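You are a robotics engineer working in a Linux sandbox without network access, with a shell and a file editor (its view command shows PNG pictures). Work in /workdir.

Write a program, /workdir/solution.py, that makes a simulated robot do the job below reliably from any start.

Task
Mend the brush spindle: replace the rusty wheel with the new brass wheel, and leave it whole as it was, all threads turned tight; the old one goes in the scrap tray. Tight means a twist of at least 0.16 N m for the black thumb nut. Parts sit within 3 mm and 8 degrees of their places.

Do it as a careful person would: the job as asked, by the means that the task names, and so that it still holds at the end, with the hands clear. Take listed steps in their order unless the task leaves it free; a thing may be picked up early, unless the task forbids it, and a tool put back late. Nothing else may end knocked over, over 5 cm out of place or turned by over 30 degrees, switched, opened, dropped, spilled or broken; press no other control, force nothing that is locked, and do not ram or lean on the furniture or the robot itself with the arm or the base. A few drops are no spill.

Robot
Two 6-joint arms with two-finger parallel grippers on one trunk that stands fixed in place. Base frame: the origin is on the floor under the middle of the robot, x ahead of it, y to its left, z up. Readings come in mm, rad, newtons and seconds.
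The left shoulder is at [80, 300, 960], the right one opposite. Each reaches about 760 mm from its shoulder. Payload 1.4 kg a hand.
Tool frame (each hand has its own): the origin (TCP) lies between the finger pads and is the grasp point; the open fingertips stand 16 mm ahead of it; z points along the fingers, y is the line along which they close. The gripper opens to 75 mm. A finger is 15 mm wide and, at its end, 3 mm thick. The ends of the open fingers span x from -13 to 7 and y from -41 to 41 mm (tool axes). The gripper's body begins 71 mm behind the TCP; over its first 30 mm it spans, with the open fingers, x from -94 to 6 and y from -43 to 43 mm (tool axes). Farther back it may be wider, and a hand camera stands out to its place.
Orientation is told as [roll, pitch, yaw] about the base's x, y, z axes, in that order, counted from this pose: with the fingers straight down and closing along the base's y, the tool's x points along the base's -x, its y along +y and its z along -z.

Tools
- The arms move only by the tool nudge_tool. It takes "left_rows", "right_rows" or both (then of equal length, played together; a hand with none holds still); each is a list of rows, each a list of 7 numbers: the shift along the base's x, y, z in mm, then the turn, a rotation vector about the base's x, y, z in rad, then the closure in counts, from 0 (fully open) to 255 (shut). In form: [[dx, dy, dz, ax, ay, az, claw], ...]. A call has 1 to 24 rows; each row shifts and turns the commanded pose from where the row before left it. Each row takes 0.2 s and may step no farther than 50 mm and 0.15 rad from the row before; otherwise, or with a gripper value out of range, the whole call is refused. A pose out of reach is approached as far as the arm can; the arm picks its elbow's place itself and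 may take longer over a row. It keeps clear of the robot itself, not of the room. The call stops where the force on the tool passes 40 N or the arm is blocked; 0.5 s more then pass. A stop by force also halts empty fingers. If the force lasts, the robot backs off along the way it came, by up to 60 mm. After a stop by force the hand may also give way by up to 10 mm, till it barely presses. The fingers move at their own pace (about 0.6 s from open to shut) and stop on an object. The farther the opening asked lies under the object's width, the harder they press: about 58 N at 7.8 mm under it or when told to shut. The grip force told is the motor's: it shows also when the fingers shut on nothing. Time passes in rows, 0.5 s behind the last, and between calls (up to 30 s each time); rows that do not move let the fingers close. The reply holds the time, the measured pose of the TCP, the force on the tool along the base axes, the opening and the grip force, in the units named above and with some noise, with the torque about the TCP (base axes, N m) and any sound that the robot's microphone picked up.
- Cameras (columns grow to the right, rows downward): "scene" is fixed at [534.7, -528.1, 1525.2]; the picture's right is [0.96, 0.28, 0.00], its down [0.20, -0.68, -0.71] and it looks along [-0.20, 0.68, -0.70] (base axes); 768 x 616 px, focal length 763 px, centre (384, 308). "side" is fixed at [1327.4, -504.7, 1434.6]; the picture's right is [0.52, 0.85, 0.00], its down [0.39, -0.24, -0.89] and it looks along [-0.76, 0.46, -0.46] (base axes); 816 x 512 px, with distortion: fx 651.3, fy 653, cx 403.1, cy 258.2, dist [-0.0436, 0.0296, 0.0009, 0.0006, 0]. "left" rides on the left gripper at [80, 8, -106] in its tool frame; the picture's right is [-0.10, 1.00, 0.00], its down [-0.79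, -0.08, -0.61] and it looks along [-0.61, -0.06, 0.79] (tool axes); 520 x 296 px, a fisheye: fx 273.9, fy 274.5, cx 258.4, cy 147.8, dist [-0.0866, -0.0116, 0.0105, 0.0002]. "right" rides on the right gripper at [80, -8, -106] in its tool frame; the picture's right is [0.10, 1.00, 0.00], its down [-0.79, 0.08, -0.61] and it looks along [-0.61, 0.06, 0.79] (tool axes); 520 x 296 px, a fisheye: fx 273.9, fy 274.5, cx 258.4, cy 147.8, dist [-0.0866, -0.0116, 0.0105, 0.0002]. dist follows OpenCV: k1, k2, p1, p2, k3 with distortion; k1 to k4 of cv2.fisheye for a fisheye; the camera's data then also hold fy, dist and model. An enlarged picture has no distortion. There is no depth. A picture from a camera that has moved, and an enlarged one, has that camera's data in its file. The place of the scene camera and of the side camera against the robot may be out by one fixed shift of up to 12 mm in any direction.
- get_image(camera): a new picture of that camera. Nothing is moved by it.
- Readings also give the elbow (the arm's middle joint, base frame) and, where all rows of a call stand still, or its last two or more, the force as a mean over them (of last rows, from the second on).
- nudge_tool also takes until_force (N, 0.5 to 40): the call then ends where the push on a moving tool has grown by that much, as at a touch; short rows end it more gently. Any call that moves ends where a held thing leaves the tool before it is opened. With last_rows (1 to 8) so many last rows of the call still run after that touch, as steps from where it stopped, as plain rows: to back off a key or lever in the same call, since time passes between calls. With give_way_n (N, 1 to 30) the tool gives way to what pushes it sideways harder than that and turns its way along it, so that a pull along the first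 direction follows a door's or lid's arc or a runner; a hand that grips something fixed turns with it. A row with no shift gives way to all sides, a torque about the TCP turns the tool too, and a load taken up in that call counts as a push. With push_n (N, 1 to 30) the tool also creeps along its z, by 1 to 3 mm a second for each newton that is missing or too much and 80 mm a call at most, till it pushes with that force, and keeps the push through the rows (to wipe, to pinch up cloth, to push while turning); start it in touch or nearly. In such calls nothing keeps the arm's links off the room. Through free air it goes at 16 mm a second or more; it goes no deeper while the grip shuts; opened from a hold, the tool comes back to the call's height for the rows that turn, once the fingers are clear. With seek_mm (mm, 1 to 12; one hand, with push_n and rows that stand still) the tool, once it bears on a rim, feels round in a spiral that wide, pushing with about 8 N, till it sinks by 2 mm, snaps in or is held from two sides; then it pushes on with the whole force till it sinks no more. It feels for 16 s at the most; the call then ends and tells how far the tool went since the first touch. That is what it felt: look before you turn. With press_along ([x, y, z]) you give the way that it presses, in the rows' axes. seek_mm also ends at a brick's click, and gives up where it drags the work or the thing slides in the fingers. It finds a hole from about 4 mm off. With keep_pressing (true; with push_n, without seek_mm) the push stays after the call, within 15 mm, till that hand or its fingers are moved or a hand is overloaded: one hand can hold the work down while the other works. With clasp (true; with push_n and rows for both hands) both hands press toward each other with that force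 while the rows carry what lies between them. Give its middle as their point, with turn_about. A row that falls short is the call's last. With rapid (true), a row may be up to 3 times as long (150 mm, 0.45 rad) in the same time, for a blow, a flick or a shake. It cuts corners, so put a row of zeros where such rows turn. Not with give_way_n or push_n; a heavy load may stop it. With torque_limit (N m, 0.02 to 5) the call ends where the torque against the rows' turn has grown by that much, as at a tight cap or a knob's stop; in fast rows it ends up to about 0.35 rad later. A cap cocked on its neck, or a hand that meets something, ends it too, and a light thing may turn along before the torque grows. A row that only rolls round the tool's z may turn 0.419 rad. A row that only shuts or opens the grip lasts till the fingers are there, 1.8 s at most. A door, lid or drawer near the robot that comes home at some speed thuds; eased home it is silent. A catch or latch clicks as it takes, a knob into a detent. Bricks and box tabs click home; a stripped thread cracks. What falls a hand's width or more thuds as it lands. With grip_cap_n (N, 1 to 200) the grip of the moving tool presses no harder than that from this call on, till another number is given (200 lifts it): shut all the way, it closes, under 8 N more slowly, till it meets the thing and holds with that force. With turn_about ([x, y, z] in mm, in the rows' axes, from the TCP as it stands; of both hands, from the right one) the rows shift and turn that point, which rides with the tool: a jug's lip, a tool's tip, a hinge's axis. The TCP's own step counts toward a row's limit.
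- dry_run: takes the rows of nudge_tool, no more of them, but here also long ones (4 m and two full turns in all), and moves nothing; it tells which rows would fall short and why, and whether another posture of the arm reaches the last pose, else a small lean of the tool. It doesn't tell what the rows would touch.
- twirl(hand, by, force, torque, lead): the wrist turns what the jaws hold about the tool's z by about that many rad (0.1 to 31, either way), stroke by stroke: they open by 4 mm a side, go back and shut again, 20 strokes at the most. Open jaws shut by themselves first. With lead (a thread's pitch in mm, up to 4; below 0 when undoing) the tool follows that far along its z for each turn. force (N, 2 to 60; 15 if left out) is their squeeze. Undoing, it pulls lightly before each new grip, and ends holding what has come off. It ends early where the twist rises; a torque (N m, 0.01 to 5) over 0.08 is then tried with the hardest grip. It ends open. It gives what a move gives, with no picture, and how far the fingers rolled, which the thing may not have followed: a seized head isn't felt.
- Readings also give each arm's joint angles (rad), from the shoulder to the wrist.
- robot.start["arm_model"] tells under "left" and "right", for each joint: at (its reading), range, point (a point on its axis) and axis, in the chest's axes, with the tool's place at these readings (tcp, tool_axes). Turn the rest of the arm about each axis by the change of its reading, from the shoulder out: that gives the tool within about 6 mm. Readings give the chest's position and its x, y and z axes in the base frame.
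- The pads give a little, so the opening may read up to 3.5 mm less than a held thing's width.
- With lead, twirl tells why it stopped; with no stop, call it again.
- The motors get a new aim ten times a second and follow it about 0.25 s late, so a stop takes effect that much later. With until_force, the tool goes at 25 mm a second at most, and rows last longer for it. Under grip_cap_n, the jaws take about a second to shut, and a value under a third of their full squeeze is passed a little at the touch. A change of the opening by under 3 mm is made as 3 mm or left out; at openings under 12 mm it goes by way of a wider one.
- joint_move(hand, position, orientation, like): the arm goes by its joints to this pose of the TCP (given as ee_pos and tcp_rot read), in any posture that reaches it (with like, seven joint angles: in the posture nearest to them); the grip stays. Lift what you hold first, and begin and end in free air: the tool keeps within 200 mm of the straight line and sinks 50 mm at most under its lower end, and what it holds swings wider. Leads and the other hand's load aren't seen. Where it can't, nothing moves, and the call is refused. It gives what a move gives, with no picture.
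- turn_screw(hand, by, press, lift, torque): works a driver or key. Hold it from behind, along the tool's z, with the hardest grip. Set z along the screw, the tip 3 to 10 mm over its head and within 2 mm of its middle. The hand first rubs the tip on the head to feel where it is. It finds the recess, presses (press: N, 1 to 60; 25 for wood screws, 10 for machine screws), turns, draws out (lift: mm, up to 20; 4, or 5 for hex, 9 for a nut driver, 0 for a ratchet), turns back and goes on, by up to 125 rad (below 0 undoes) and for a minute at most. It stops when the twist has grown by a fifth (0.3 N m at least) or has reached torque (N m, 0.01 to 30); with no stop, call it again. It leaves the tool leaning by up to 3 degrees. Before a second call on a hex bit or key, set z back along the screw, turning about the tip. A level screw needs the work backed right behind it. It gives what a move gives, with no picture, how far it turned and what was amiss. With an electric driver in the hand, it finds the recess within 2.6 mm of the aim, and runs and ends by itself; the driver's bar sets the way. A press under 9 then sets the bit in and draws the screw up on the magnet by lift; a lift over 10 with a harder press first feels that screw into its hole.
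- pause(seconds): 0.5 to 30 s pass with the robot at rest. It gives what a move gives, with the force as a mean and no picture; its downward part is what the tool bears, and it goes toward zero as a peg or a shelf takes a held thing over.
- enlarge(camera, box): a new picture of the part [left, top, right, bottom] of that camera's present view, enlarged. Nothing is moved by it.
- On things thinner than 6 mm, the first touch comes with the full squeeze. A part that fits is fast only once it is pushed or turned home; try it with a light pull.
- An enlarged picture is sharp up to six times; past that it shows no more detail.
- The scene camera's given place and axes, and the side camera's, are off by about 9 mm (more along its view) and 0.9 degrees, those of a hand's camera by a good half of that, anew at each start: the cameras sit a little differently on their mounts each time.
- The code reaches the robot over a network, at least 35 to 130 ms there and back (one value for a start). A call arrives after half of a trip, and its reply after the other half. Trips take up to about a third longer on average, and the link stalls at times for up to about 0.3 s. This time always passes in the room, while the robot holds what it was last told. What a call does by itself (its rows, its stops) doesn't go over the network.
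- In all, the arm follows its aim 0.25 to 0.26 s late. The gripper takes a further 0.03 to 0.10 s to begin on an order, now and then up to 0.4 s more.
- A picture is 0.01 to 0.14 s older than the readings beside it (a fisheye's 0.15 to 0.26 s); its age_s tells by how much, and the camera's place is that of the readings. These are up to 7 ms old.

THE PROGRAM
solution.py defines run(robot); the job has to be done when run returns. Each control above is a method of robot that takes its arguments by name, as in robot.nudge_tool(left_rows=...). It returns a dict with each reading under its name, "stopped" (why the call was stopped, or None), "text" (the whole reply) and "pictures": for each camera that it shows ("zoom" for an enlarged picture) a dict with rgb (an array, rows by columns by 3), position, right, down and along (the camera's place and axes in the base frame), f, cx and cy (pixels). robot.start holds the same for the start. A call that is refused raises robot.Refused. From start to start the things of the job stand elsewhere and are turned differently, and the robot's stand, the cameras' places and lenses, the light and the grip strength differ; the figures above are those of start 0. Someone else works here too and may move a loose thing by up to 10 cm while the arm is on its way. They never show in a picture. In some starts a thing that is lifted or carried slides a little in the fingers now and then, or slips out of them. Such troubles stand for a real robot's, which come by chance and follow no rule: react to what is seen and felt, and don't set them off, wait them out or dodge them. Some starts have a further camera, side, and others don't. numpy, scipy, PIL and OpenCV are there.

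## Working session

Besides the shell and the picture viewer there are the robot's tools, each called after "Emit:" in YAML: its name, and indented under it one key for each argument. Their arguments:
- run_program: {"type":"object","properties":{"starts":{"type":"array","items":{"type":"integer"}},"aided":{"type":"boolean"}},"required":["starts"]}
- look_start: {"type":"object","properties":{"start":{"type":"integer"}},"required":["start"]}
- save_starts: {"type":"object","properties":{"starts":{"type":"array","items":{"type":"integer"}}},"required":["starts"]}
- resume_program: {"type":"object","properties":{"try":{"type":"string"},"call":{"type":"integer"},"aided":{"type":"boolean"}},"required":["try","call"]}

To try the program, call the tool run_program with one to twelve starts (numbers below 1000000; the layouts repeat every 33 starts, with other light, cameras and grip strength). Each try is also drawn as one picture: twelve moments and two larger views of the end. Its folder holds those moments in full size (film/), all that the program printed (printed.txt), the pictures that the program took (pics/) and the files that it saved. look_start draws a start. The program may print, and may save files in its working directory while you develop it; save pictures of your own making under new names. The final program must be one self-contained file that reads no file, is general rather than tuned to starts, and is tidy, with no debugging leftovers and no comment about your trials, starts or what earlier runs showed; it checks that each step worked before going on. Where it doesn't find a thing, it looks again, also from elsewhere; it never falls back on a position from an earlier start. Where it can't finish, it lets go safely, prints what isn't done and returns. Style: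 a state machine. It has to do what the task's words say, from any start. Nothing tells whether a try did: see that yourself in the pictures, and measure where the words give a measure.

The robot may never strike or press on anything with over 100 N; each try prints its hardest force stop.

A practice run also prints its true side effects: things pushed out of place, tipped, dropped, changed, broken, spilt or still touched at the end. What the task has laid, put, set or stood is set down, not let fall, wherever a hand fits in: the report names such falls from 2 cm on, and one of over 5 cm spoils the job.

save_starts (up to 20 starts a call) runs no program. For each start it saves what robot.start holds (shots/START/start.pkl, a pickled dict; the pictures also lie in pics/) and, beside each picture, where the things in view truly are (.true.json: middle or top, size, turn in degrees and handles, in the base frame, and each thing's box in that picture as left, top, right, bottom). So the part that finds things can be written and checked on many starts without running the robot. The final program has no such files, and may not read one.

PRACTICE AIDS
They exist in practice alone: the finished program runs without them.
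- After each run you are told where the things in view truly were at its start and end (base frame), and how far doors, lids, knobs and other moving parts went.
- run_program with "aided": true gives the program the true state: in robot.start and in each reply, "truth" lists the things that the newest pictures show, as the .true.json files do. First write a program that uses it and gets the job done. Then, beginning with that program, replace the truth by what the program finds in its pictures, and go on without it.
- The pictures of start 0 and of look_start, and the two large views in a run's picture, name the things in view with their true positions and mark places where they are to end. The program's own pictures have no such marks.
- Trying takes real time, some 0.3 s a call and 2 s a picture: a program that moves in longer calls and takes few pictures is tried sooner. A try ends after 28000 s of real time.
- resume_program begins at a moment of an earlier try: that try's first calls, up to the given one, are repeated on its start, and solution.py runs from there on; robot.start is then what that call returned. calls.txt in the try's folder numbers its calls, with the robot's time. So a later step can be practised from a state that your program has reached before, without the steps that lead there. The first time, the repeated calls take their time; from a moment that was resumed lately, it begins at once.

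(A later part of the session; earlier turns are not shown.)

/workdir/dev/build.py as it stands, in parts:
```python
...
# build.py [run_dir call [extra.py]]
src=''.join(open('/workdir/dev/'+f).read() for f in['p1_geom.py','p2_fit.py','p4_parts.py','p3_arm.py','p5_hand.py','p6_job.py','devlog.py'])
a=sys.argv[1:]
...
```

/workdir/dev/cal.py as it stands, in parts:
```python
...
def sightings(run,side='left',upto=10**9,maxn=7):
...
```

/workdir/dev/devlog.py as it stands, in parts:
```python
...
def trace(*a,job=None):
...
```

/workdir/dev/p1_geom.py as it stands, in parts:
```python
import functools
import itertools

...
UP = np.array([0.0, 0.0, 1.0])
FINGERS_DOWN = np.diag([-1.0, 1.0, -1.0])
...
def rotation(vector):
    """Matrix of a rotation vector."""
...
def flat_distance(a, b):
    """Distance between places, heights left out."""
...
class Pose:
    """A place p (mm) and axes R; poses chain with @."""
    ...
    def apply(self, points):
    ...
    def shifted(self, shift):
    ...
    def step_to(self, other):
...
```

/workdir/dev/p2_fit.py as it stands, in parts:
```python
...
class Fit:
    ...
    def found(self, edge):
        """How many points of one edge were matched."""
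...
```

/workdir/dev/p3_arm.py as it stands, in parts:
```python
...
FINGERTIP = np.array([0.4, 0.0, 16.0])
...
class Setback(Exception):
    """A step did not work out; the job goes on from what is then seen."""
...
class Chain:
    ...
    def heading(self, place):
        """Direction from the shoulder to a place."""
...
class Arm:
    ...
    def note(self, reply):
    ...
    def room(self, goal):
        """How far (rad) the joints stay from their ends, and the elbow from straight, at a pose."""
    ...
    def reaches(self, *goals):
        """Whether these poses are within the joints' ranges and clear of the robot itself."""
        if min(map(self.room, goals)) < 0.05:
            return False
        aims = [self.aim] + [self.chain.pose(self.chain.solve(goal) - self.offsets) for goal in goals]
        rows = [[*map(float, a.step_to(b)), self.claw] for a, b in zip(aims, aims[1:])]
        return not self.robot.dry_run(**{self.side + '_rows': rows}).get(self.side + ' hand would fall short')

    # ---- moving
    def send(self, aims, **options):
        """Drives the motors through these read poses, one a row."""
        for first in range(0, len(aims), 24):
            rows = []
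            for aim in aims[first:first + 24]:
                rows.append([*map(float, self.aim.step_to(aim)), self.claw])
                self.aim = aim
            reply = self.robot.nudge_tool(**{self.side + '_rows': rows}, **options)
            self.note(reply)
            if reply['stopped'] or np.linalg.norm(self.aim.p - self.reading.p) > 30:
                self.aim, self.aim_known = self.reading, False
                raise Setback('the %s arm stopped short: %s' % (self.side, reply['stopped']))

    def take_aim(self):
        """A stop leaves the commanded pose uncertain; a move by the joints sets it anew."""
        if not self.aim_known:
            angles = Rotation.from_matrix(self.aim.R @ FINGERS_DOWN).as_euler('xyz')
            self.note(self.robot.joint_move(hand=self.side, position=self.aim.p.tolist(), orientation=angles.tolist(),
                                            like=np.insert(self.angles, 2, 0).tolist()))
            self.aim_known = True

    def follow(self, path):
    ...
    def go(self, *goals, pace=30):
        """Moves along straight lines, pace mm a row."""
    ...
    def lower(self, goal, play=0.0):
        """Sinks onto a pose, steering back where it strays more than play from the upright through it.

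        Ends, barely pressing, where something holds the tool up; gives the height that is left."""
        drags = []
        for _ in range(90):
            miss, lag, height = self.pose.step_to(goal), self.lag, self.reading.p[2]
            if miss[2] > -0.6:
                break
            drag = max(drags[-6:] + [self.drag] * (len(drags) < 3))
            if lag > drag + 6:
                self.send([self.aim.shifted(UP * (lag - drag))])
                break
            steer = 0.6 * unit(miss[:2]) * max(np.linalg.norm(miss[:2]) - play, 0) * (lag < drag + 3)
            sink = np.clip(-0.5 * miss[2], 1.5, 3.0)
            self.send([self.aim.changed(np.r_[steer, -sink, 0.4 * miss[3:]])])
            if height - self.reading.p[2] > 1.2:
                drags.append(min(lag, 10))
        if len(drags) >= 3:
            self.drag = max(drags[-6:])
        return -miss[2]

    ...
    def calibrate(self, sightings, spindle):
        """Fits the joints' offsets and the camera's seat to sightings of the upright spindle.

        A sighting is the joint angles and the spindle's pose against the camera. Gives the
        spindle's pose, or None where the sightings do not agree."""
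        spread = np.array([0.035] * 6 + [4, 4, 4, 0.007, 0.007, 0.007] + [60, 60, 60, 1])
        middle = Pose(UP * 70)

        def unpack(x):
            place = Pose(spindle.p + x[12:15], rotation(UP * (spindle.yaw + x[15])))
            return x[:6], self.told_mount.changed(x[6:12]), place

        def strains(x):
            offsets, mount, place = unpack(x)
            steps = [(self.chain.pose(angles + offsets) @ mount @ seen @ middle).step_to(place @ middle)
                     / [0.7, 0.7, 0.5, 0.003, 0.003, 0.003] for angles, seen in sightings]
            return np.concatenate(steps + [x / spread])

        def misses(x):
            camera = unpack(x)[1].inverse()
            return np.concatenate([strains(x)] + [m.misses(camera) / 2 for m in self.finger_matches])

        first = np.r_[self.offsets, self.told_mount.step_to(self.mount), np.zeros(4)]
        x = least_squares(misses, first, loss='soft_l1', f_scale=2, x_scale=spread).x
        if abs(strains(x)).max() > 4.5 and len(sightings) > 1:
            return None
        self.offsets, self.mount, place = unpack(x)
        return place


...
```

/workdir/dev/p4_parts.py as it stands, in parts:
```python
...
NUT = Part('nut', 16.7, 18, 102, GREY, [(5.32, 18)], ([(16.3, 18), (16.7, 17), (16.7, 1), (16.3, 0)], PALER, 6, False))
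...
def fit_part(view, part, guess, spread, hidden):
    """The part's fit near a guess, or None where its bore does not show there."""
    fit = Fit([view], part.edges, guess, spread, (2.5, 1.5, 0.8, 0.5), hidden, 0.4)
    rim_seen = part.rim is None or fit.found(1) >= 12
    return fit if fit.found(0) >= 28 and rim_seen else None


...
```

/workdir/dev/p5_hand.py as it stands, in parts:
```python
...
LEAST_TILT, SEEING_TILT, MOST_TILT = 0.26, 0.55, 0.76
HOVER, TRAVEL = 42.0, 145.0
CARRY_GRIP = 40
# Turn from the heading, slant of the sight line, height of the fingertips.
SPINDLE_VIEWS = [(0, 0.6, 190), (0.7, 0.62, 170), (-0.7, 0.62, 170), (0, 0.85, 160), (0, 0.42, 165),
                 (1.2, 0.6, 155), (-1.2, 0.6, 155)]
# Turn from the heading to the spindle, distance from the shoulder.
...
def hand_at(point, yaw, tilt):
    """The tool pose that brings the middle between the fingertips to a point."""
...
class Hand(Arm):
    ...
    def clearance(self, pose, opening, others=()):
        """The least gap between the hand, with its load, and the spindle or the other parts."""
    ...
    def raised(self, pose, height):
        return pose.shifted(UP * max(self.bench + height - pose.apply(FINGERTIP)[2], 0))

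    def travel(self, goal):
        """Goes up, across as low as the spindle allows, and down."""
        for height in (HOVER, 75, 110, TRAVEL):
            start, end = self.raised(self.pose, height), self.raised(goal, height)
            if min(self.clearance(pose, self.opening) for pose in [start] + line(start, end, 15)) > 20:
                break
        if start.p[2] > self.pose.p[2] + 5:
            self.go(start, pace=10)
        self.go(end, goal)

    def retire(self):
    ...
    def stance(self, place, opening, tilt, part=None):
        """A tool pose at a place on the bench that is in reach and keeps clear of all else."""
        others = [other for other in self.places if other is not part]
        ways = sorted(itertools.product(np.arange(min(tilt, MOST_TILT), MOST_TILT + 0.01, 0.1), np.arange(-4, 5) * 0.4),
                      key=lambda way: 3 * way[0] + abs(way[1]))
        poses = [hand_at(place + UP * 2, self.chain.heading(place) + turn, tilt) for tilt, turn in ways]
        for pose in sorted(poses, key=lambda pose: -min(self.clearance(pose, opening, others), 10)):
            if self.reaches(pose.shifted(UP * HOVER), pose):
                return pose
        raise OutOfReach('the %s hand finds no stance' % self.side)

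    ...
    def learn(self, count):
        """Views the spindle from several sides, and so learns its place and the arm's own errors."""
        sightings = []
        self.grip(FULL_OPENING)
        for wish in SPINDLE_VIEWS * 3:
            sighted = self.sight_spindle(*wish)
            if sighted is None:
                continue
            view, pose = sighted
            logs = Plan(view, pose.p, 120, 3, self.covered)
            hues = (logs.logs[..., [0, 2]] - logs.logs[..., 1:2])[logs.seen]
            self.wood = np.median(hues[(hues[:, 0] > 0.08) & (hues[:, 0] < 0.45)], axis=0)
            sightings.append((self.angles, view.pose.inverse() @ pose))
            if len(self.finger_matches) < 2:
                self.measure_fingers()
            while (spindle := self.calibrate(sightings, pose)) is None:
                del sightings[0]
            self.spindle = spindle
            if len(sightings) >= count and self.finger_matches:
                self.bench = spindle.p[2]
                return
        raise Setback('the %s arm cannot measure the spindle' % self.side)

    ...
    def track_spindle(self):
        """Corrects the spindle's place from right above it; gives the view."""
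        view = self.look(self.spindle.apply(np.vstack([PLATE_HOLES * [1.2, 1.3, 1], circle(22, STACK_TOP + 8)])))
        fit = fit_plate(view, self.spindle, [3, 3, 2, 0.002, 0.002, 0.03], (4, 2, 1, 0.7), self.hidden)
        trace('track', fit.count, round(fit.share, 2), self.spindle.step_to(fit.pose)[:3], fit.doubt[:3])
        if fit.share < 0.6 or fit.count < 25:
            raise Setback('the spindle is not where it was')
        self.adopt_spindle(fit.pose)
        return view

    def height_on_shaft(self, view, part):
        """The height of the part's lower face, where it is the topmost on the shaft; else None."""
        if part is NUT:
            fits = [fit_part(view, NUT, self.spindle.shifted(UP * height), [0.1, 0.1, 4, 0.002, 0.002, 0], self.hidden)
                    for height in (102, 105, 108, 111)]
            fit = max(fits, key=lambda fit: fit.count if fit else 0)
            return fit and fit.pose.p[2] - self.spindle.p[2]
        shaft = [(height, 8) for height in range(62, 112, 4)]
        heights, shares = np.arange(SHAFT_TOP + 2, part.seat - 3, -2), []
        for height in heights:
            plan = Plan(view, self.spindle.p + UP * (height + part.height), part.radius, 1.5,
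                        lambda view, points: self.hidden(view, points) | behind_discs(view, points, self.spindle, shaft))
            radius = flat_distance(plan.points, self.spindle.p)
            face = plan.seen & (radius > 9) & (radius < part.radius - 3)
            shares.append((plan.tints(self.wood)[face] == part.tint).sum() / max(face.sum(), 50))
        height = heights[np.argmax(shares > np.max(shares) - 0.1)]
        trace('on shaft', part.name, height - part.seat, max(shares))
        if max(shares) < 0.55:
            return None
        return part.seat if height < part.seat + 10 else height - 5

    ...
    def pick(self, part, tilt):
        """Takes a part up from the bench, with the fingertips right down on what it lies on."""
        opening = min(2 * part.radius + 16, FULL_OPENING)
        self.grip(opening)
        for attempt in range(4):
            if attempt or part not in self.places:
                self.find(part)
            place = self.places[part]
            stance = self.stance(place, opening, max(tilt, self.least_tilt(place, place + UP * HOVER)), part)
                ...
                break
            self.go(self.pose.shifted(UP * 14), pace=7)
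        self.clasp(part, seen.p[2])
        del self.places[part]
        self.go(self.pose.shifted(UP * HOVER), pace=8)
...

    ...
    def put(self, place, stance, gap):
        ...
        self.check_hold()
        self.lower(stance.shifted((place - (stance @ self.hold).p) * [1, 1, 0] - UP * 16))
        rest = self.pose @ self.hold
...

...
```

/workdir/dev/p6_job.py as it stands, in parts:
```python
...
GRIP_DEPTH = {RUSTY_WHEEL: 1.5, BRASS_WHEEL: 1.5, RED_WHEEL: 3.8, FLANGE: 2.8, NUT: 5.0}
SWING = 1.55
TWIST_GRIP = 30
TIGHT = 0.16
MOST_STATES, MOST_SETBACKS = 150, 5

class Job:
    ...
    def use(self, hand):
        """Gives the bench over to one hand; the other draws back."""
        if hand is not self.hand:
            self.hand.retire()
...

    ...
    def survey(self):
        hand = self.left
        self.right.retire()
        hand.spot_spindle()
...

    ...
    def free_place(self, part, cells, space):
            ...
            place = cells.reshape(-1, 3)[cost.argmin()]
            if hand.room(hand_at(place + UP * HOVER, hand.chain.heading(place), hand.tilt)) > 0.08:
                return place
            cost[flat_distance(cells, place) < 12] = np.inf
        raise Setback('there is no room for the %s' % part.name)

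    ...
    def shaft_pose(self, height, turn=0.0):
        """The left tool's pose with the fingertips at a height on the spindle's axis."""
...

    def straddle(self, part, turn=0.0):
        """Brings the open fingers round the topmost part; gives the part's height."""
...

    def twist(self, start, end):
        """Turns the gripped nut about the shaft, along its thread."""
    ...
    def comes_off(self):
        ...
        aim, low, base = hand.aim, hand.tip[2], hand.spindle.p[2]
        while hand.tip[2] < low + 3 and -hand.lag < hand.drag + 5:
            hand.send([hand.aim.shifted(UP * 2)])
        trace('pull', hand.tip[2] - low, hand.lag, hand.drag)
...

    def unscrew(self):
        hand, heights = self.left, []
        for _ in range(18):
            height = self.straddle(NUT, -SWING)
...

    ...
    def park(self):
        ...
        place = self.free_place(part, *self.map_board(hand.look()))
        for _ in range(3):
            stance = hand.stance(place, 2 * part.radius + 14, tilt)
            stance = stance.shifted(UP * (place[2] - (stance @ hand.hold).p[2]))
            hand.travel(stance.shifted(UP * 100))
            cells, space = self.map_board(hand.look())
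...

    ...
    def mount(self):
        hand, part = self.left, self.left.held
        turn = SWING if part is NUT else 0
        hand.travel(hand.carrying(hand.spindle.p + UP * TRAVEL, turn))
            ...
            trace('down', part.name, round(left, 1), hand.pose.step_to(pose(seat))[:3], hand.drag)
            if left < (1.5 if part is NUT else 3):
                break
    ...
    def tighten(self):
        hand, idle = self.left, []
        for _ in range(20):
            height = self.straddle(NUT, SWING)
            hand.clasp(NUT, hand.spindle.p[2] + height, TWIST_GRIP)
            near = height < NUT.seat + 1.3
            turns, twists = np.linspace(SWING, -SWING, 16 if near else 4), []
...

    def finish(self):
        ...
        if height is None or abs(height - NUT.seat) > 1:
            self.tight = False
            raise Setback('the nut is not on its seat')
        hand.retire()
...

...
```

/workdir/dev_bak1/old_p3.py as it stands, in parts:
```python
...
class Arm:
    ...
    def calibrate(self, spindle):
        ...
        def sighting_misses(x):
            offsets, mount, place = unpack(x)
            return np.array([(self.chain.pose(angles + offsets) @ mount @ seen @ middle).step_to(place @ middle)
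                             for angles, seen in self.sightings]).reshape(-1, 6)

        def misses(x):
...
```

```bash
cd /workdir/dev; cat > ed1.py <<'E'
def sub(f,a,b,n=1):
    s=open(f).read(); assert s.count(a)==n,(f,s.count(a),a); open(f,'w').write(s.replace(a,b))
E
python3 - <<'E'
exec(open('/workdir/dev/ed1.py').read())
# --- arm
sub('p3_arm.py',"""        return not self.robot.dry_run(**{self.side + '_rows': rows}).get(self.side + ' hand would fall short')
""","""        return not self.falls_short(rows)

    def falls_short(self, rows):
        return bool(self.robot.dry_run(**{self.side + '_rows': rows}).get(self.side + ' hand would fall short'))
""")
sub('p3_arm.py',"""            self.note(reply)
            if reply['stopped']""","""            self.note(reply)
            self.aim_known &= not any(key.startswith(self.side + ' hand out of reach') for key in reply)
            if reply['stopped']""")
sub('p3_arm.py','''        """A stop leaves the commanded pose uncertain; a move by the joints sets it anew."""
        if not self.aim_known:
            angles = Rotation.from_matrix(self.aim.R @ FINGERS_DOWN).as_euler('xyz')
            self.note(self.robot.joint_move(hand=self.side, position=self.aim.p.tolist(), orientation=angles.tolist(),
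                                            like=np.insert(self.angles, 2, 0).tolist()))
            self.aim_known = True
''','''        """A stop or a row cut short leaves the commanded pose uncertain; a move by the joints sets it anew."""
        if not self.aim_known:
            angles = Rotation.from_matrix(self.aim.R @ FINGERS_DOWN).as_euler('xyz')
            with contextlib.suppress(self.robot.Refused):
                self.note(self.robot.joint_move(hand=self.side, position=self.aim.p.tolist(),
                                                orientation=angles.tolist(), like=np.insert(self.angles, 2, 0).tolist()))
                self.aim_known = True
''')
sub('p1_geom.py','import functools\n','import contextlib\nimport functools\n')
sub('p3_arm.py',"""        drags = []
        for _ in range(90):""","""        drags, usual = [], np.clip(self.drag, self.lag - 0.5, self.lag + 9)
        for _ in range(90):""")
sub('p3_arm.py',"""            drag = max(drags[-6:] + [self.drag] * (len(drags) < 3))
            if lag > drag + 6:
""","""            drag = max(drags[-6:] + [usual] * (len(drags) < 3))
            if lag > drag + 6:
                self.aim_known &= not self.falls_short([[0, 0, -5, 0, 0, 0, self.claw]])
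""")
sub('p3_arm.py',"drags.append(min(lag, 10))","drags.append(min(lag, usual + 7))")
sub('p3_arm.py','''Gives the
        spindle's pose, or None where the sightings do not agree."""''','''Those that
        disagree with the rest are struck from the list. Gives the spindle's pose."""''')
sub('p3_arm.py',"""            steps = [(self.chain.pose(angles + offsets) @ mount @ seen @ middle).step_to(place @ middle)
                     / [0.7, 0.7, 0.5, 0.003, 0.003, 0.003] for angles, seen in sightings]
            return np.concatenate(steps + [x / spread])
""","""            return np.array([(self.chain.pose(angles + offsets) @ mount @ seen @ middle).step_to(place @ middle)
                             / [0.7, 0.7, 0.5, 0.003, 0.003, 0.003] for angles, seen in sightings])
""")
sub('p3_arm.py',"np.concatenate([strains(x)] + [m.misses","np.concatenate([strains(x).ravel(), x / spread] + [m.misses")
sub('p3_arm.py',"""        if abs(strains(x)).max() > 4.5 and len(sightings) > 1:
            return None
""","""        worst = abs(strains(x)).max(1)
        if worst.max() > 4.5 and len(sightings) > 1:
            trace('struck', worst)
            del sightings[worst.argmax() if len(sightings) > 2 else 0]
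            return self.calibrate(sightings, spindle)
""")
# --- hand
sub('p5_hand.py',"""(0, 0.85, 160), (0, 0.42, 165),
                 (1.2, 0.6, 155), (-1.2, 0.6, 155)]""","""(0, 0.85, 160), (1.2, 0.6, 155),
                 (-1.2, 0.6, 155), (0.3, 0.7, 210), (-0.35, 0.75, 160), (0.35, 0.75, 160)]""")
sub('p5_hand.py',"SPINDLE_VIEWS * 3","SPINDLE_VIEWS * 2")
sub('p5_hand.py',"""            while (spindle := self.calibrate(sightings, pose)) is None:
                del sightings[0]
            self.spindle = spindle
            if len(sightings) >= count and self.finger_matches:
                self.bench = spindle.p[2]
""","""            self.spindle = self.calibrate(sightings, pose)
            if len(sightings) >= count and self.finger_matches:
                self.bench = self.spindle.p[2]
""")
sub('p5_hand.py',"""        return pose.shifted(UP * max(self.bench + height - pose.apply(FINGERTIP)[2], 0))
""",'''        """The pose with its fingertips at least that high, leaning out where the reach asks for it."""
        pose = pose.shifted(UP * max(self.bench + height - pose.apply(FINGERTIP)[2], 0))
        tip = pose.apply(FINGERTIP)
        across = rotation(UP * self.chain.heading(tip))[:, 1]
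        leaning = (rotation(-lean * across) @ pose.R for lean in np.arange(0, 0.6, 0.05))
        poses = (Pose(tip - axes @ FINGERTIP, axes) for axes in leaning)
        return next((pose for pose in poses if self.room(pose) > 0), pose)
''')
sub('p5_hand.py',"""            self.go(start, pace=10)
        self.go(end, goal)""","""            self.go(start, pace=10)
        self.take_aim()
        self.go(end, goal)""")
sub('p5_hand.py',"""        for pose in sorted(poses, key=lambda pose: -min(self.clearance(pose, opening, others), 10)):
            if self.reaches(pose.shifted(UP * HOVER), pose):
                return pose
""","""        clear = {pose: min(self.clearance(pose, opening, others), 10) for pose in poses}
        for pose, depth in sorted(itertools.product(poses, (OVERRUN, 2)), key=lambda way: -clear[way[0]] - way[1] / 4):
            if self.reaches(pose.shifted(UP * HOVER), pose.shifted(-UP * depth)):
                return pose
""")
sub('p5_hand.py',"HOVER, TRAVEL = 42.0, 145.0\n","# Heights of the fingertips over the bench; and how far under it a command runs before the touch is felt.\nHOVER, TRAVEL, OVERRUN = 42.0, 145.0, 16.0\n")
sub('p5_hand.py',"[3, 3, 2, 0.002, 0.002, 0.03]","[3, 3, 2, 0.01, 0.01, 0.03]")
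sub('p5_hand.py',"[0.1, 0.1, 4, 0.002, 0.002, 0]","[0.6, 0.6, 4, 0.002, 0.002, 0]")
sub('p4_parts.py',"fit.found(1) >= 12","fit.found(1) >= 10")
sub('p5_hand.py',"""        for _ in range(3):
            self.lower(stance.shifted((seen.p - place) * [1, 1, 0] - UP * 20))
""","""        for attempt in range(3):
            if attempt:
                self.go(self.pose.shifted(UP * 14), pace=7)
            self.lower(stance.shifted((seen.p - place) * [1, 1, 0] - UP * 20))
""")
sub('p5_hand.py',"""                break
            self.go(self.pose.shifted(UP * 14), pace=7)
        self.clasp""","""                break
        self.clasp""")
sub('p5_hand.py',"* [1, 1, 0] - UP * 16))","* [1, 1, 0] - UP * OVERRUN))")
# --- job
sub('p6_job.py',"SWING = 1.55\n","")
sub('p6_job.py',"MOST_STATES, MOST_SETBACKS = 150, 5","MOST_STATES, MOST_SETBACKS = 150, 8")
sub('p6_job.py',"""            if hand.room(hand_at(place + UP * HOVER, hand.chain.heading(place), hand.tilt)) > 0.08:
                return place
            cost[flat_distance(cells, place) < 12] = np.inf""","""            pose = hand_at(place, hand.chain.heading(place), hand.tilt)
            if hand.reaches(pose.shifted(UP * (HOVER + 10)), pose.shifted(-UP * OVERRUN)):
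                return place
            cost[flat_distance(cells, place) < 16] = np.inf""")
sub('p6_job.py','''    def straddle(self''','''    def swing(self):
        """How far the hand can turn about the shaft to either side."""
        swings = (swing for swing in (1.55, 1.4, 1.25)
                  if min(self.left.room(self.shaft_pose(TRAVEL, turn)) for turn in (swing, -swing)) > 0.02)
        return next(swings, 1.1)

    def straddle(self''')
sub('p6_job.py',"""        while hand.tip[2] < low + 3 and -hand.lag < hand.drag + 5:
""","""        while hand.tip[2] < low + 3 and hand.aim.p[2] < aim.p[2] + 13:
""")
sub('p6_job.py',"hand, heights = self.left, []","hand, swing, heights = self.left, self.swing(), []")
sub('p6_job.py',"hand, idle = self.left, []","hand, swing, idle = self.left, self.swing(), []")
sub('p6_job.py',"turn = SWING if part is NUT else 0","turn = self.swing() if part is NUT else 0")
sub('p6_job.py',"""        hand = self.left
        self.twist(SWING, -SWING)""","""        hand, swing = self.left, self.swing()
        self.twist(SWING, -SWING)""")
s=open('p6_job.py').read().replace('SWING','swing'); open('p6_job.py','w').write(s)
sub('p6_job.py',"for _ in range(18):","for _ in range(22):")
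sub('p6_job.py',"for _ in range(20):","for _ in range(22):")
sub('p6_job.py',"hand.travel(stance.shifted(UP * 100))","hand.travel(hand.raised(stance, 100))")
sub('p6_job.py',"if left < (1.5 if part is NUT else 3):","if left < (2.2 if part is NUT else 3):")
sub('p6_job.py',"near = height < NUT.seat + 1.3","near = height < NUT.seat + 1.5")
sub('p6_job.py',"""            self.tight = False
            raise Setback('the nut is not on its seat')""","""            self.tight = height is None
            raise Setback('the nut is not on its seat')""")
E
python3 build.py; grep -n "swing" p6_job.py | head -30
```

```text
122:    def swing(self):
124:        swings = (swing for swing in (1.55, 1.4, 1.25)
125:                  if min(self.left.room(self.shaft_pose(TRAVEL, turn)) for turn in (swing, -swing)) > 0.02)
126:        return next(swings, 1.1)
172:        hand, swing, heights = self.left, self.swing(), []
174:            height = self.straddle(NUT, -swing)
178:            self.twist(-swing, swing)
180:            if height + swing * PITCH / np.pi > SHAFT_TOP - 0.5 and self.comes_off():
281:        turn = self.swing() if part is NUT else 0
313:        hand, swing = self.left, self.swing()
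314:        self.twist(swing, -swing)
323:        hand, swing, idle = self.left, self.swing(), []
325:            height = self.straddle(NUT, swing)
328:            turns, twists = np.linspace(swing, -swing, 16 if near else 4), []
```

Emit:
run_program:
  starts: [22,12,13,1,3,5]
  aided: true

```text
start 22: the program ran to its end; ended at 408 s after 330 calls; force stops 3, the hardest at 40 N; side effects: bs base is still touched; picture: runs/016_start22/film.png
truly, at the start (base frame, mm): brass wheel middle [446.0, 381.0, 756.0], turned 74.0 degrees; red scouring wheel middle [552.0, 262.0, 832.0], turned -45.0 degrees; silver clamp flange middle [552.0, 262.0, 845.0], turned -45.0 degrees; black thumb nut middle [552.0, 262.0, 860.0], turned -45.0 degrees; rusty wheel middle [552.0, 262.0, 818.0], turned -45.0 degrees; scrap tray top [681.0, -58.0, 744.0], turned -39.0 degrees; funnel middle [544.0, -474.0, 872.0], turned -5.0 degrees; dark hardboard middle [470.0, 308.0, 744.0], turned -45.0 degrees; green brush spindle middle [552.0, 262.0, 804.0], turned -45.0 degrees; scrap tray middle [681.0, -58.0, 751.0], turned -39.0 degrees; waste jar middle [721.0, -537.0, 884.0], turned -55.0 degrees; lid middle [721.0, -537.0, 954.0], turned -55.0 degrees
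truly, at the end (base frame, mm): brass wheel middle [446.0, 381.0, 756.0], turned 74.0 degrees; red scouring wheel middle [531.0, 408.0, 756.0], turned -27.0 degrees; silver clamp flange middle [344.0, 358.0, 755.0], turned -29.0 degrees; black thumb nut middle [407.0, 287.0, 758.0], turned 21.0 degrees; rusty wheel middle [571.0, 261.0, 818.0], turned -42.0 degrees; scrap tray top [681.0, -58.0, 744.0], turned -39.0 degrees; green brush spindle middle [571.0, 261.0, 804.0], turned -39.0 degrees; dark hardboard middle [470.0, 308.0, 744.0], turned -45.0 degrees; brush spindle leaflet middle [695.0, 533.0, 873.0], turned -48.0 degrees; folded grey t-shirt middle [827.0, 101.0, 771.0], turned -44.0 degrees; folded grey t-shirt middle [831.0, 94.0, 750.0], turned -46.0 degrees; funnel middle [544.0, -474.0, 872.0], turned -5.0 degrees; scrap tray middle [681.0, -58.0, 751.0], turned -39.0 degrees
40 Setback: the spindle is not where it was
308 Setback: the left arm stopped short: stopped in row 7 (left hand): the held thing left the
310 Setback: the left arm stopped short: None
315 Setback: the left arm stopped short: None
317 Setback: the left arm stopped short: None
322 Setback: the left arm stopped short: None
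324 Setback: the left arm stopped short: None
325 Setback: the left arm stopped short: stopped in row 3 (left hand): the force on the tool p
327 Setback: the left arm stopped short: stopped in row 9 (left hand): the force on the tool p
329 Setback: the left arm stopped short: None
330 Setback: the left arm stopped short: stopped in row 3 (left hand): the force on the tool p
330 Not done: lay the rusty wheel in the scrap tray, mount the brass wheel, mount the red whee

start 12: the program ran to its end; ended at 888 s after 848 calls; force stops 0; side effects: none; picture: runs/016_start12/film.png
truly, at the start (base frame, mm): brass wheel middle [255.0, 343.0, 756.0], turned 57.0 degrees; red scouring wheel middle [375.0, 156.0, 832.0], turned -45.0 degrees; silver clamp flange middle [375.0, 156.0, 845.0], turned -45.0 degrees; black thumb nut middle [375.0, 156.0, 860.0], turned -45.0 degrees; rusty wheel middle [375.0, 156.0, 818.0], turned -45.0 degrees; scrap tray top [488.0, -153.0, 744.0], turned -53.0 degrees; dark hardboard middle [293.0, 202.0, 744.0], turned -45.0 degrees; green brush spindle middle [375.0, 156.0, 804.0], turned -45.0 degrees; brush spindle leaflet middle [526.0, 376.0, 873.0], turned -44.0 degrees; scrap tray middle [488.0, -153.0, 751.0], turned -53.0 degrees; teal t-shirt middle [92.0, 605.0, 779.0], its own corners (two of the hem, then the upper outer ends) [[140.0, 595.0, 745.0], [86.0, 596.0, 745.0], [30.0, 706.0, 745.0], [96.0, 652.0, 745.0]], the middle of its top edge [84.0, 643.0, 802.0], 16% lying open; folded grey t-shirt middle [650.0, -5.0, 771.0], turned -44.0 degrees
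truly, at the end (base frame, mm): brass wheel middle [374.0, 155.0, 818.0], turned 91.0 degrees; red scouring wheel middle [374.0, 155.0, 832.0], turned -24.0 degrees; silver clamp flange middle [374.0, 155.0, 845.0], turned -44.0 degrees; black thumb nut middle [374.0, 156.0, 860.0], turned 81.0 degrees; rusty wheel middle [484.0, -158.0, 751.0], turned -93.0 degrees; scrap tray top [488.0, -153.0, 744.0], turned -53.0 degrees; dark hardboard middle [293.0, 202.0, 744.0], turned -45.0 degrees; green brush spindle middle [374.0, 156.0, 804.0], turned -45.0 degrees; brush spindle leaflet middle [526.0, 376.0, 873.0], turned -44.0 degrees; funnel middle [368.0, -580.0, 872.0], turned -5.0 degrees; scrap tray middle [488.0, -153.0, 751.0], turned -53.0 degrees; teal t-shirt middle [92.0, 605.0, 779.0], its own corners (two of the hem, then the upper outer ends) [[140.0, 595.0, 745.0], [86.0, 596.0, 745.0], [30.0, 706.0, 745.0], [96.0, 652.0, 745.0]], the middle of its top edge [84.0, 643.0, 802.0], 16% lying open; white wash basket middle [78.0, 608.0, 777.0], turned -45.0 degrees; lid middle [544.0, -643.0, 954.0], turned -55.0 degrees
610 Setback: the spindle is not where it was
848 The spindle is mended and the rusty wheel lies in the scrap tray.

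start 13: the program ran to its end; ended at 1024 s after 926 calls; force stops 0; side effects: none; picture: runs/016_start13/film.png
truly, at the start (base frame, mm): brass wheel middle [410.0, 291.0, 756.0], turned 2.0 degrees; red scouring wheel middle [516.0, 156.0, 832.0], turned -45.0 degrees; silver clamp flange middle [516.0, 156.0, 845.0], turned -45.0 degrees; black thumb nut middle [516.0, 156.0, 860.0], turned -45.0 degrees; rusty wheel middle [516.0, 156.0, 818.0], turned -45.0 degrees; scrap tray top [625.0, -144.0, 744.0], turned -52.0 degrees; dark hardboard middle [435.0, 202.0, 744.0], turned -45.0 degrees; green brush spindle middle [516.0, 156.0, 804.0], turned -45.0 degrees; brush spindle leaflet middle [592.0, 466.0, 873.0], turned -42.0 degrees; teal t-shirt middle [233.0, 605.0, 779.0], its own corners (two of the hem, then the upper outer ends) [[282.0, 595.0, 745.0], [228.0, 596.0, 745.0], [172.0, 706.0, 745.0], [238.0, 652.0, 745.0]], the middle of its top edge [226.0, 643.0, 802.0], 16% lying open; white wash basket middle [219.0, 608.0, 777.0], turned -45.0 degrees
truly, at the end (base frame, mm): brass wheel middle [516.0, 156.0, 818.0], turned -15.0 degrees; red scouring wheel middle [516.0, 156.0, 832.0], turned -46.0 degrees; silver clamp flange middle [516.0, 156.0, 845.0], turned -46.0 degrees; black thumb nut middle [516.0, 156.0, 860.0], turned 80.0 degrees; rusty wheel middle [621.0, -146.0, 751.0], turned -83.0 degrees; scrap tray top [625.0, -144.0, 744.0], turned -52.0 degrees; dark hardboard middle [435.0, 202.0, 744.0], turned -45.0 degrees; green brush spindle middle [516.0, 156.0, 804.0], turned -45.0 degrees; brush spindle leaflet middle [592.0, 466.0, 873.0], turned -42.0 degrees; teal t-shirt middle [233.0, 605.0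, 779.0], its own corners (two of the hem, then the upper outer ends) [[282.0, 595.0, 745.0], [228.0, 596.0, 745.0], [172.0, 706.0, 745.0], [238.0, 652.0, 745.0]], the middle of its top edge [226.0, 643.0, 802.0], 16% lying open; funnel middle [509.0, -580.0, 872.0], turned -5.0 degrees; white wash basket middle [219.0, 608.0, 777.0], turned -45.0 degrees
464 Setback: the left arm stopped short: stopped in row 5 (left hand): the held thing left the
926 The spindle is mended and the rusty wheel lies in the scrap tray.

start 1: the program ran to its end; ended at 940 s after 808 calls; force stops 0; side effects: none; picture: runs/016_start1/film.png
truly, at the start (base frame, mm): brass wheel middle [303.0, 335.0, 756.0], turned -100.0 degrees; red scouring wheel middle [445.0, 156.0, 832.0], turned -45.0 degrees; silver clamp flange middle [445.0, 156.0, 845.0], turned -45.0 degrees; black thumb nut middle [445.0, 156.0, 860.0], turned -45.0 degrees; rusty wheel middle [445.0, 156.0, 818.0], turned -45.0 degrees; scrap tray top [559.0, -150.0, 744.0], turned -36.0 degrees; dark hardboard middle [364.0, 202.0, 744.0], turned -45.0 degrees; green brush spindle middle [445.0, 156.0, 804.0], turned -45.0 degrees; brush spindle leaflet middle [584.0, 413.0, 873.0], turned -52.0 degrees; scrap tray middle [559.0, -150.0, 751.0], turned -36.0 degrees
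truly, at the end (base frame, mm): brass wheel middle [446.0, 155.0, 818.0], turned -129.0 degrees; red scouring wheel middle [445.0, 156.0, 832.0], turned 40.0 degrees; silver clamp flange middle [446.0, 155.0, 845.0], turned -45.0 degrees; black thumb nut middle [445.0, 156.0, 860.0], turned 83.0 degrees; rusty wheel middle [555.0, -154.0, 751.0], turned -89.0 degrees; scrap tray top [559.0, -150.0, 744.0], turned -36.0 degrees; dark hardboard middle [364.0, 202.0, 744.0], turned -45.0 degrees; green brush spindle middle [445.0, 156.0, 804.0], turned -45.0 degrees; funnel middle [438.0, -580.0, 872.0], turned -5.0 degrees; brush spindle leaflet middle [584.0, 413.0, 873.0], turned -52.0 degrees; teal t-shirt middle [163.0, 605.0, 779.0], its own corners (two of the hem, then the upper outer ends) [[211.0, 595.0, 745.0], [157.0, 596.0, 745.0], [101.0, 706.0, 745.0], [167.0, 652.0, 745.0]], the middle of its top edge [155.0, 643.0, 802.0], 16% lying open; scrap tray middle [559.0, -150.0, 751.0], turned -36.0 degrees; white wash basket middle [148.0, 608.0, 777.0], turned -45.0 degrees
808 The spindle is mended and the rusty wheel lies in the scrap tray.

start 3: the program ran to its end; ended at 951 s after 913 calls; force stops 0; side effects: none; picture: runs/016_start3/film.png
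truly, at the start (base frame, mm): brass wheel middle [395.0, 347.0, 756.0], turned 12.0 degrees; red scouring wheel middle [481.0, 191.0, 832.0], turned -45.0 degrees; silver clamp flange middle [481.0, 191.0, 845.0], turned -45.0 degrees; black thumb nut middle [481.0, 191.0, 860.0], turned -45.0 degrees; rusty wheel middle [481.0, 191.0, 818.0], turned -45.0 degrees; scrap tray top [554.0, -102.0, 744.0], turned -44.0 degrees; dark hardboard middle [400.0, 237.0, 744.0], turned -45.0 degrees; green brush spindle middle [481.0, 191.0, 804.0], turned -45.0 degrees; scrap tray middle [554.0, -102.0, 751.0], turned -44.0 degrees; brush spindle leaflet middle [577.0, 516.0, 873.0], turned -49.0 degrees; teal t-shirt middle [198.0, 641.0, 779.0], its own corners (two of the hem, then the upper outer ends) [[246.0, 630.0, 745.0], [192.0, 632.0, 745.0], [137.0, 741.0, 745.0], [202.0, 688.0, 745.0]], the middle of its top edge [190.0, 678.0, 802.0], 16% lying open
truly, at the end (base frame, mm): brass wheel middle [483.0, 191.0, 818.0], turned -10.0 degrees; red scouring wheel middle [483.0, 191.0, 832.0], turned -45.0 degrees; silver clamp flange middle [483.0, 191.0, 845.0], turned -48.0 degrees; black thumb nut middle [483.0, 191.0, 860.0], turned 83.0 degrees; rusty wheel middle [552.0, -105.0, 751.0], turned -82.0 degrees; scrap tray top [554.0, -103.0, 744.0], turned -44.0 degrees; dark hardboard middle [400.0, 237.0, 744.0], turned -45.0 degrees; green brush spindle middle [483.0, 191.0, 804.0], turned -45.0 degrees; funnel middle [474.0, -544.0, 872.0], turned -5.0 degrees; brush spindle leaflet middle [577.0, 516.0, 873.0], turned -49.0 degrees; teal t-shirt middle [198.0, 641.0, 779.0], its own corners (two of the hem, then the upper outer ends) [[246.0, 630.0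, 745.0], [192.0, 632.0, 745.0], [137.0, 741.0, 745.0], [202.0, 688.0, 745.0]], the middle of its top edge [190.0, 678.0, 802.0], 16% lying open; scrap tray middle [554.0, -103.0, 751.0], turned -44.0 degrees; white wash basket middle [184.0, 643.0, 777.0], turned -45.0 degrees
913 The spindle is mended and the rusty wheel lies in the scrap tray.

start 5: the program ran to its end; ended at 909 s after 788 calls; force stops 0; side effects: none; picture: runs/016_start5/film.png
truly, at the start (base frame, mm): brass wheel middle [298.0, 210.0, 756.0], turned 127.0 degrees; red scouring wheel middle [481.0, 191.0, 832.0], turned -45.0 degrees; silver clamp flange middle [481.0, 191.0, 845.0], turned -45.0 degrees; black thumb nut middle [481.0, 191.0, 860.0], turned -45.0 degrees; rusty wheel middle [481.0, 191.0, 818.0], turned -45.0 degrees; scrap tray top [580.0, -100.0, 744.0], turned -41.0 degrees; dark hardboard middle [400.0, 237.0, 744.0], turned -45.0 degrees; green brush spindle middle [481.0, 191.0, 804.0], turned -45.0 degrees; scrap tray middle [580.0, -100.0, 751.0], turned -41.0 degrees; brush spindle leaflet middle [652.0, 462.0, 873.0], turned -41.0 degrees
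truly, at the end (base frame, mm): brass wheel middle [481.0, 192.0, 818.0], turned 136.0 degrees; red scouring wheel middle [481.0, 191.0, 832.0], turned -45.0 degrees; silver clamp flange middle [481.0, 191.0, 845.0], turned -45.0 degrees; black thumb nut middle [481.0, 191.0, 860.0], turned 83.0 degrees; rusty wheel middle [572.0, -107.0, 751.0], turned -84.0 degrees; scrap tray top [580.0, -100.0, 744.0], turned -41.0 degrees; dark hardboard middle [400.0, 237.0, 744.0], turned -45.0 degrees; green brush spindle middle [481.0, 191.0, 804.0], turned -45.0 degrees; funnel middle [474.0, -544.0, 872.0], turned -5.0 degrees; teal t-shirt middle [198.0, 641.0, 779.0], its own corners (two of the hem, then the upper outer ends) [[246.0, 630.0, 745.0], [192.0, 632.0, 745.0], [137.0, 741.0, 745.0], [202.0, 688.0, 745.0]], the middle of its top edge [190.0, 678.0, 802.0], 16% lying open; brush spindle leaflet middle [652.0, 462.0, 873.0], turned -41.0 degrees; white wash basket middle [184.0, 643.0, 777.0], turned -45.0 degrees; scrap tray middle [580.0, -100.0, 751.0], turned -41.0 degrees
788 The spindle is mended and the rusty wheel lies in the scrap tray.
```

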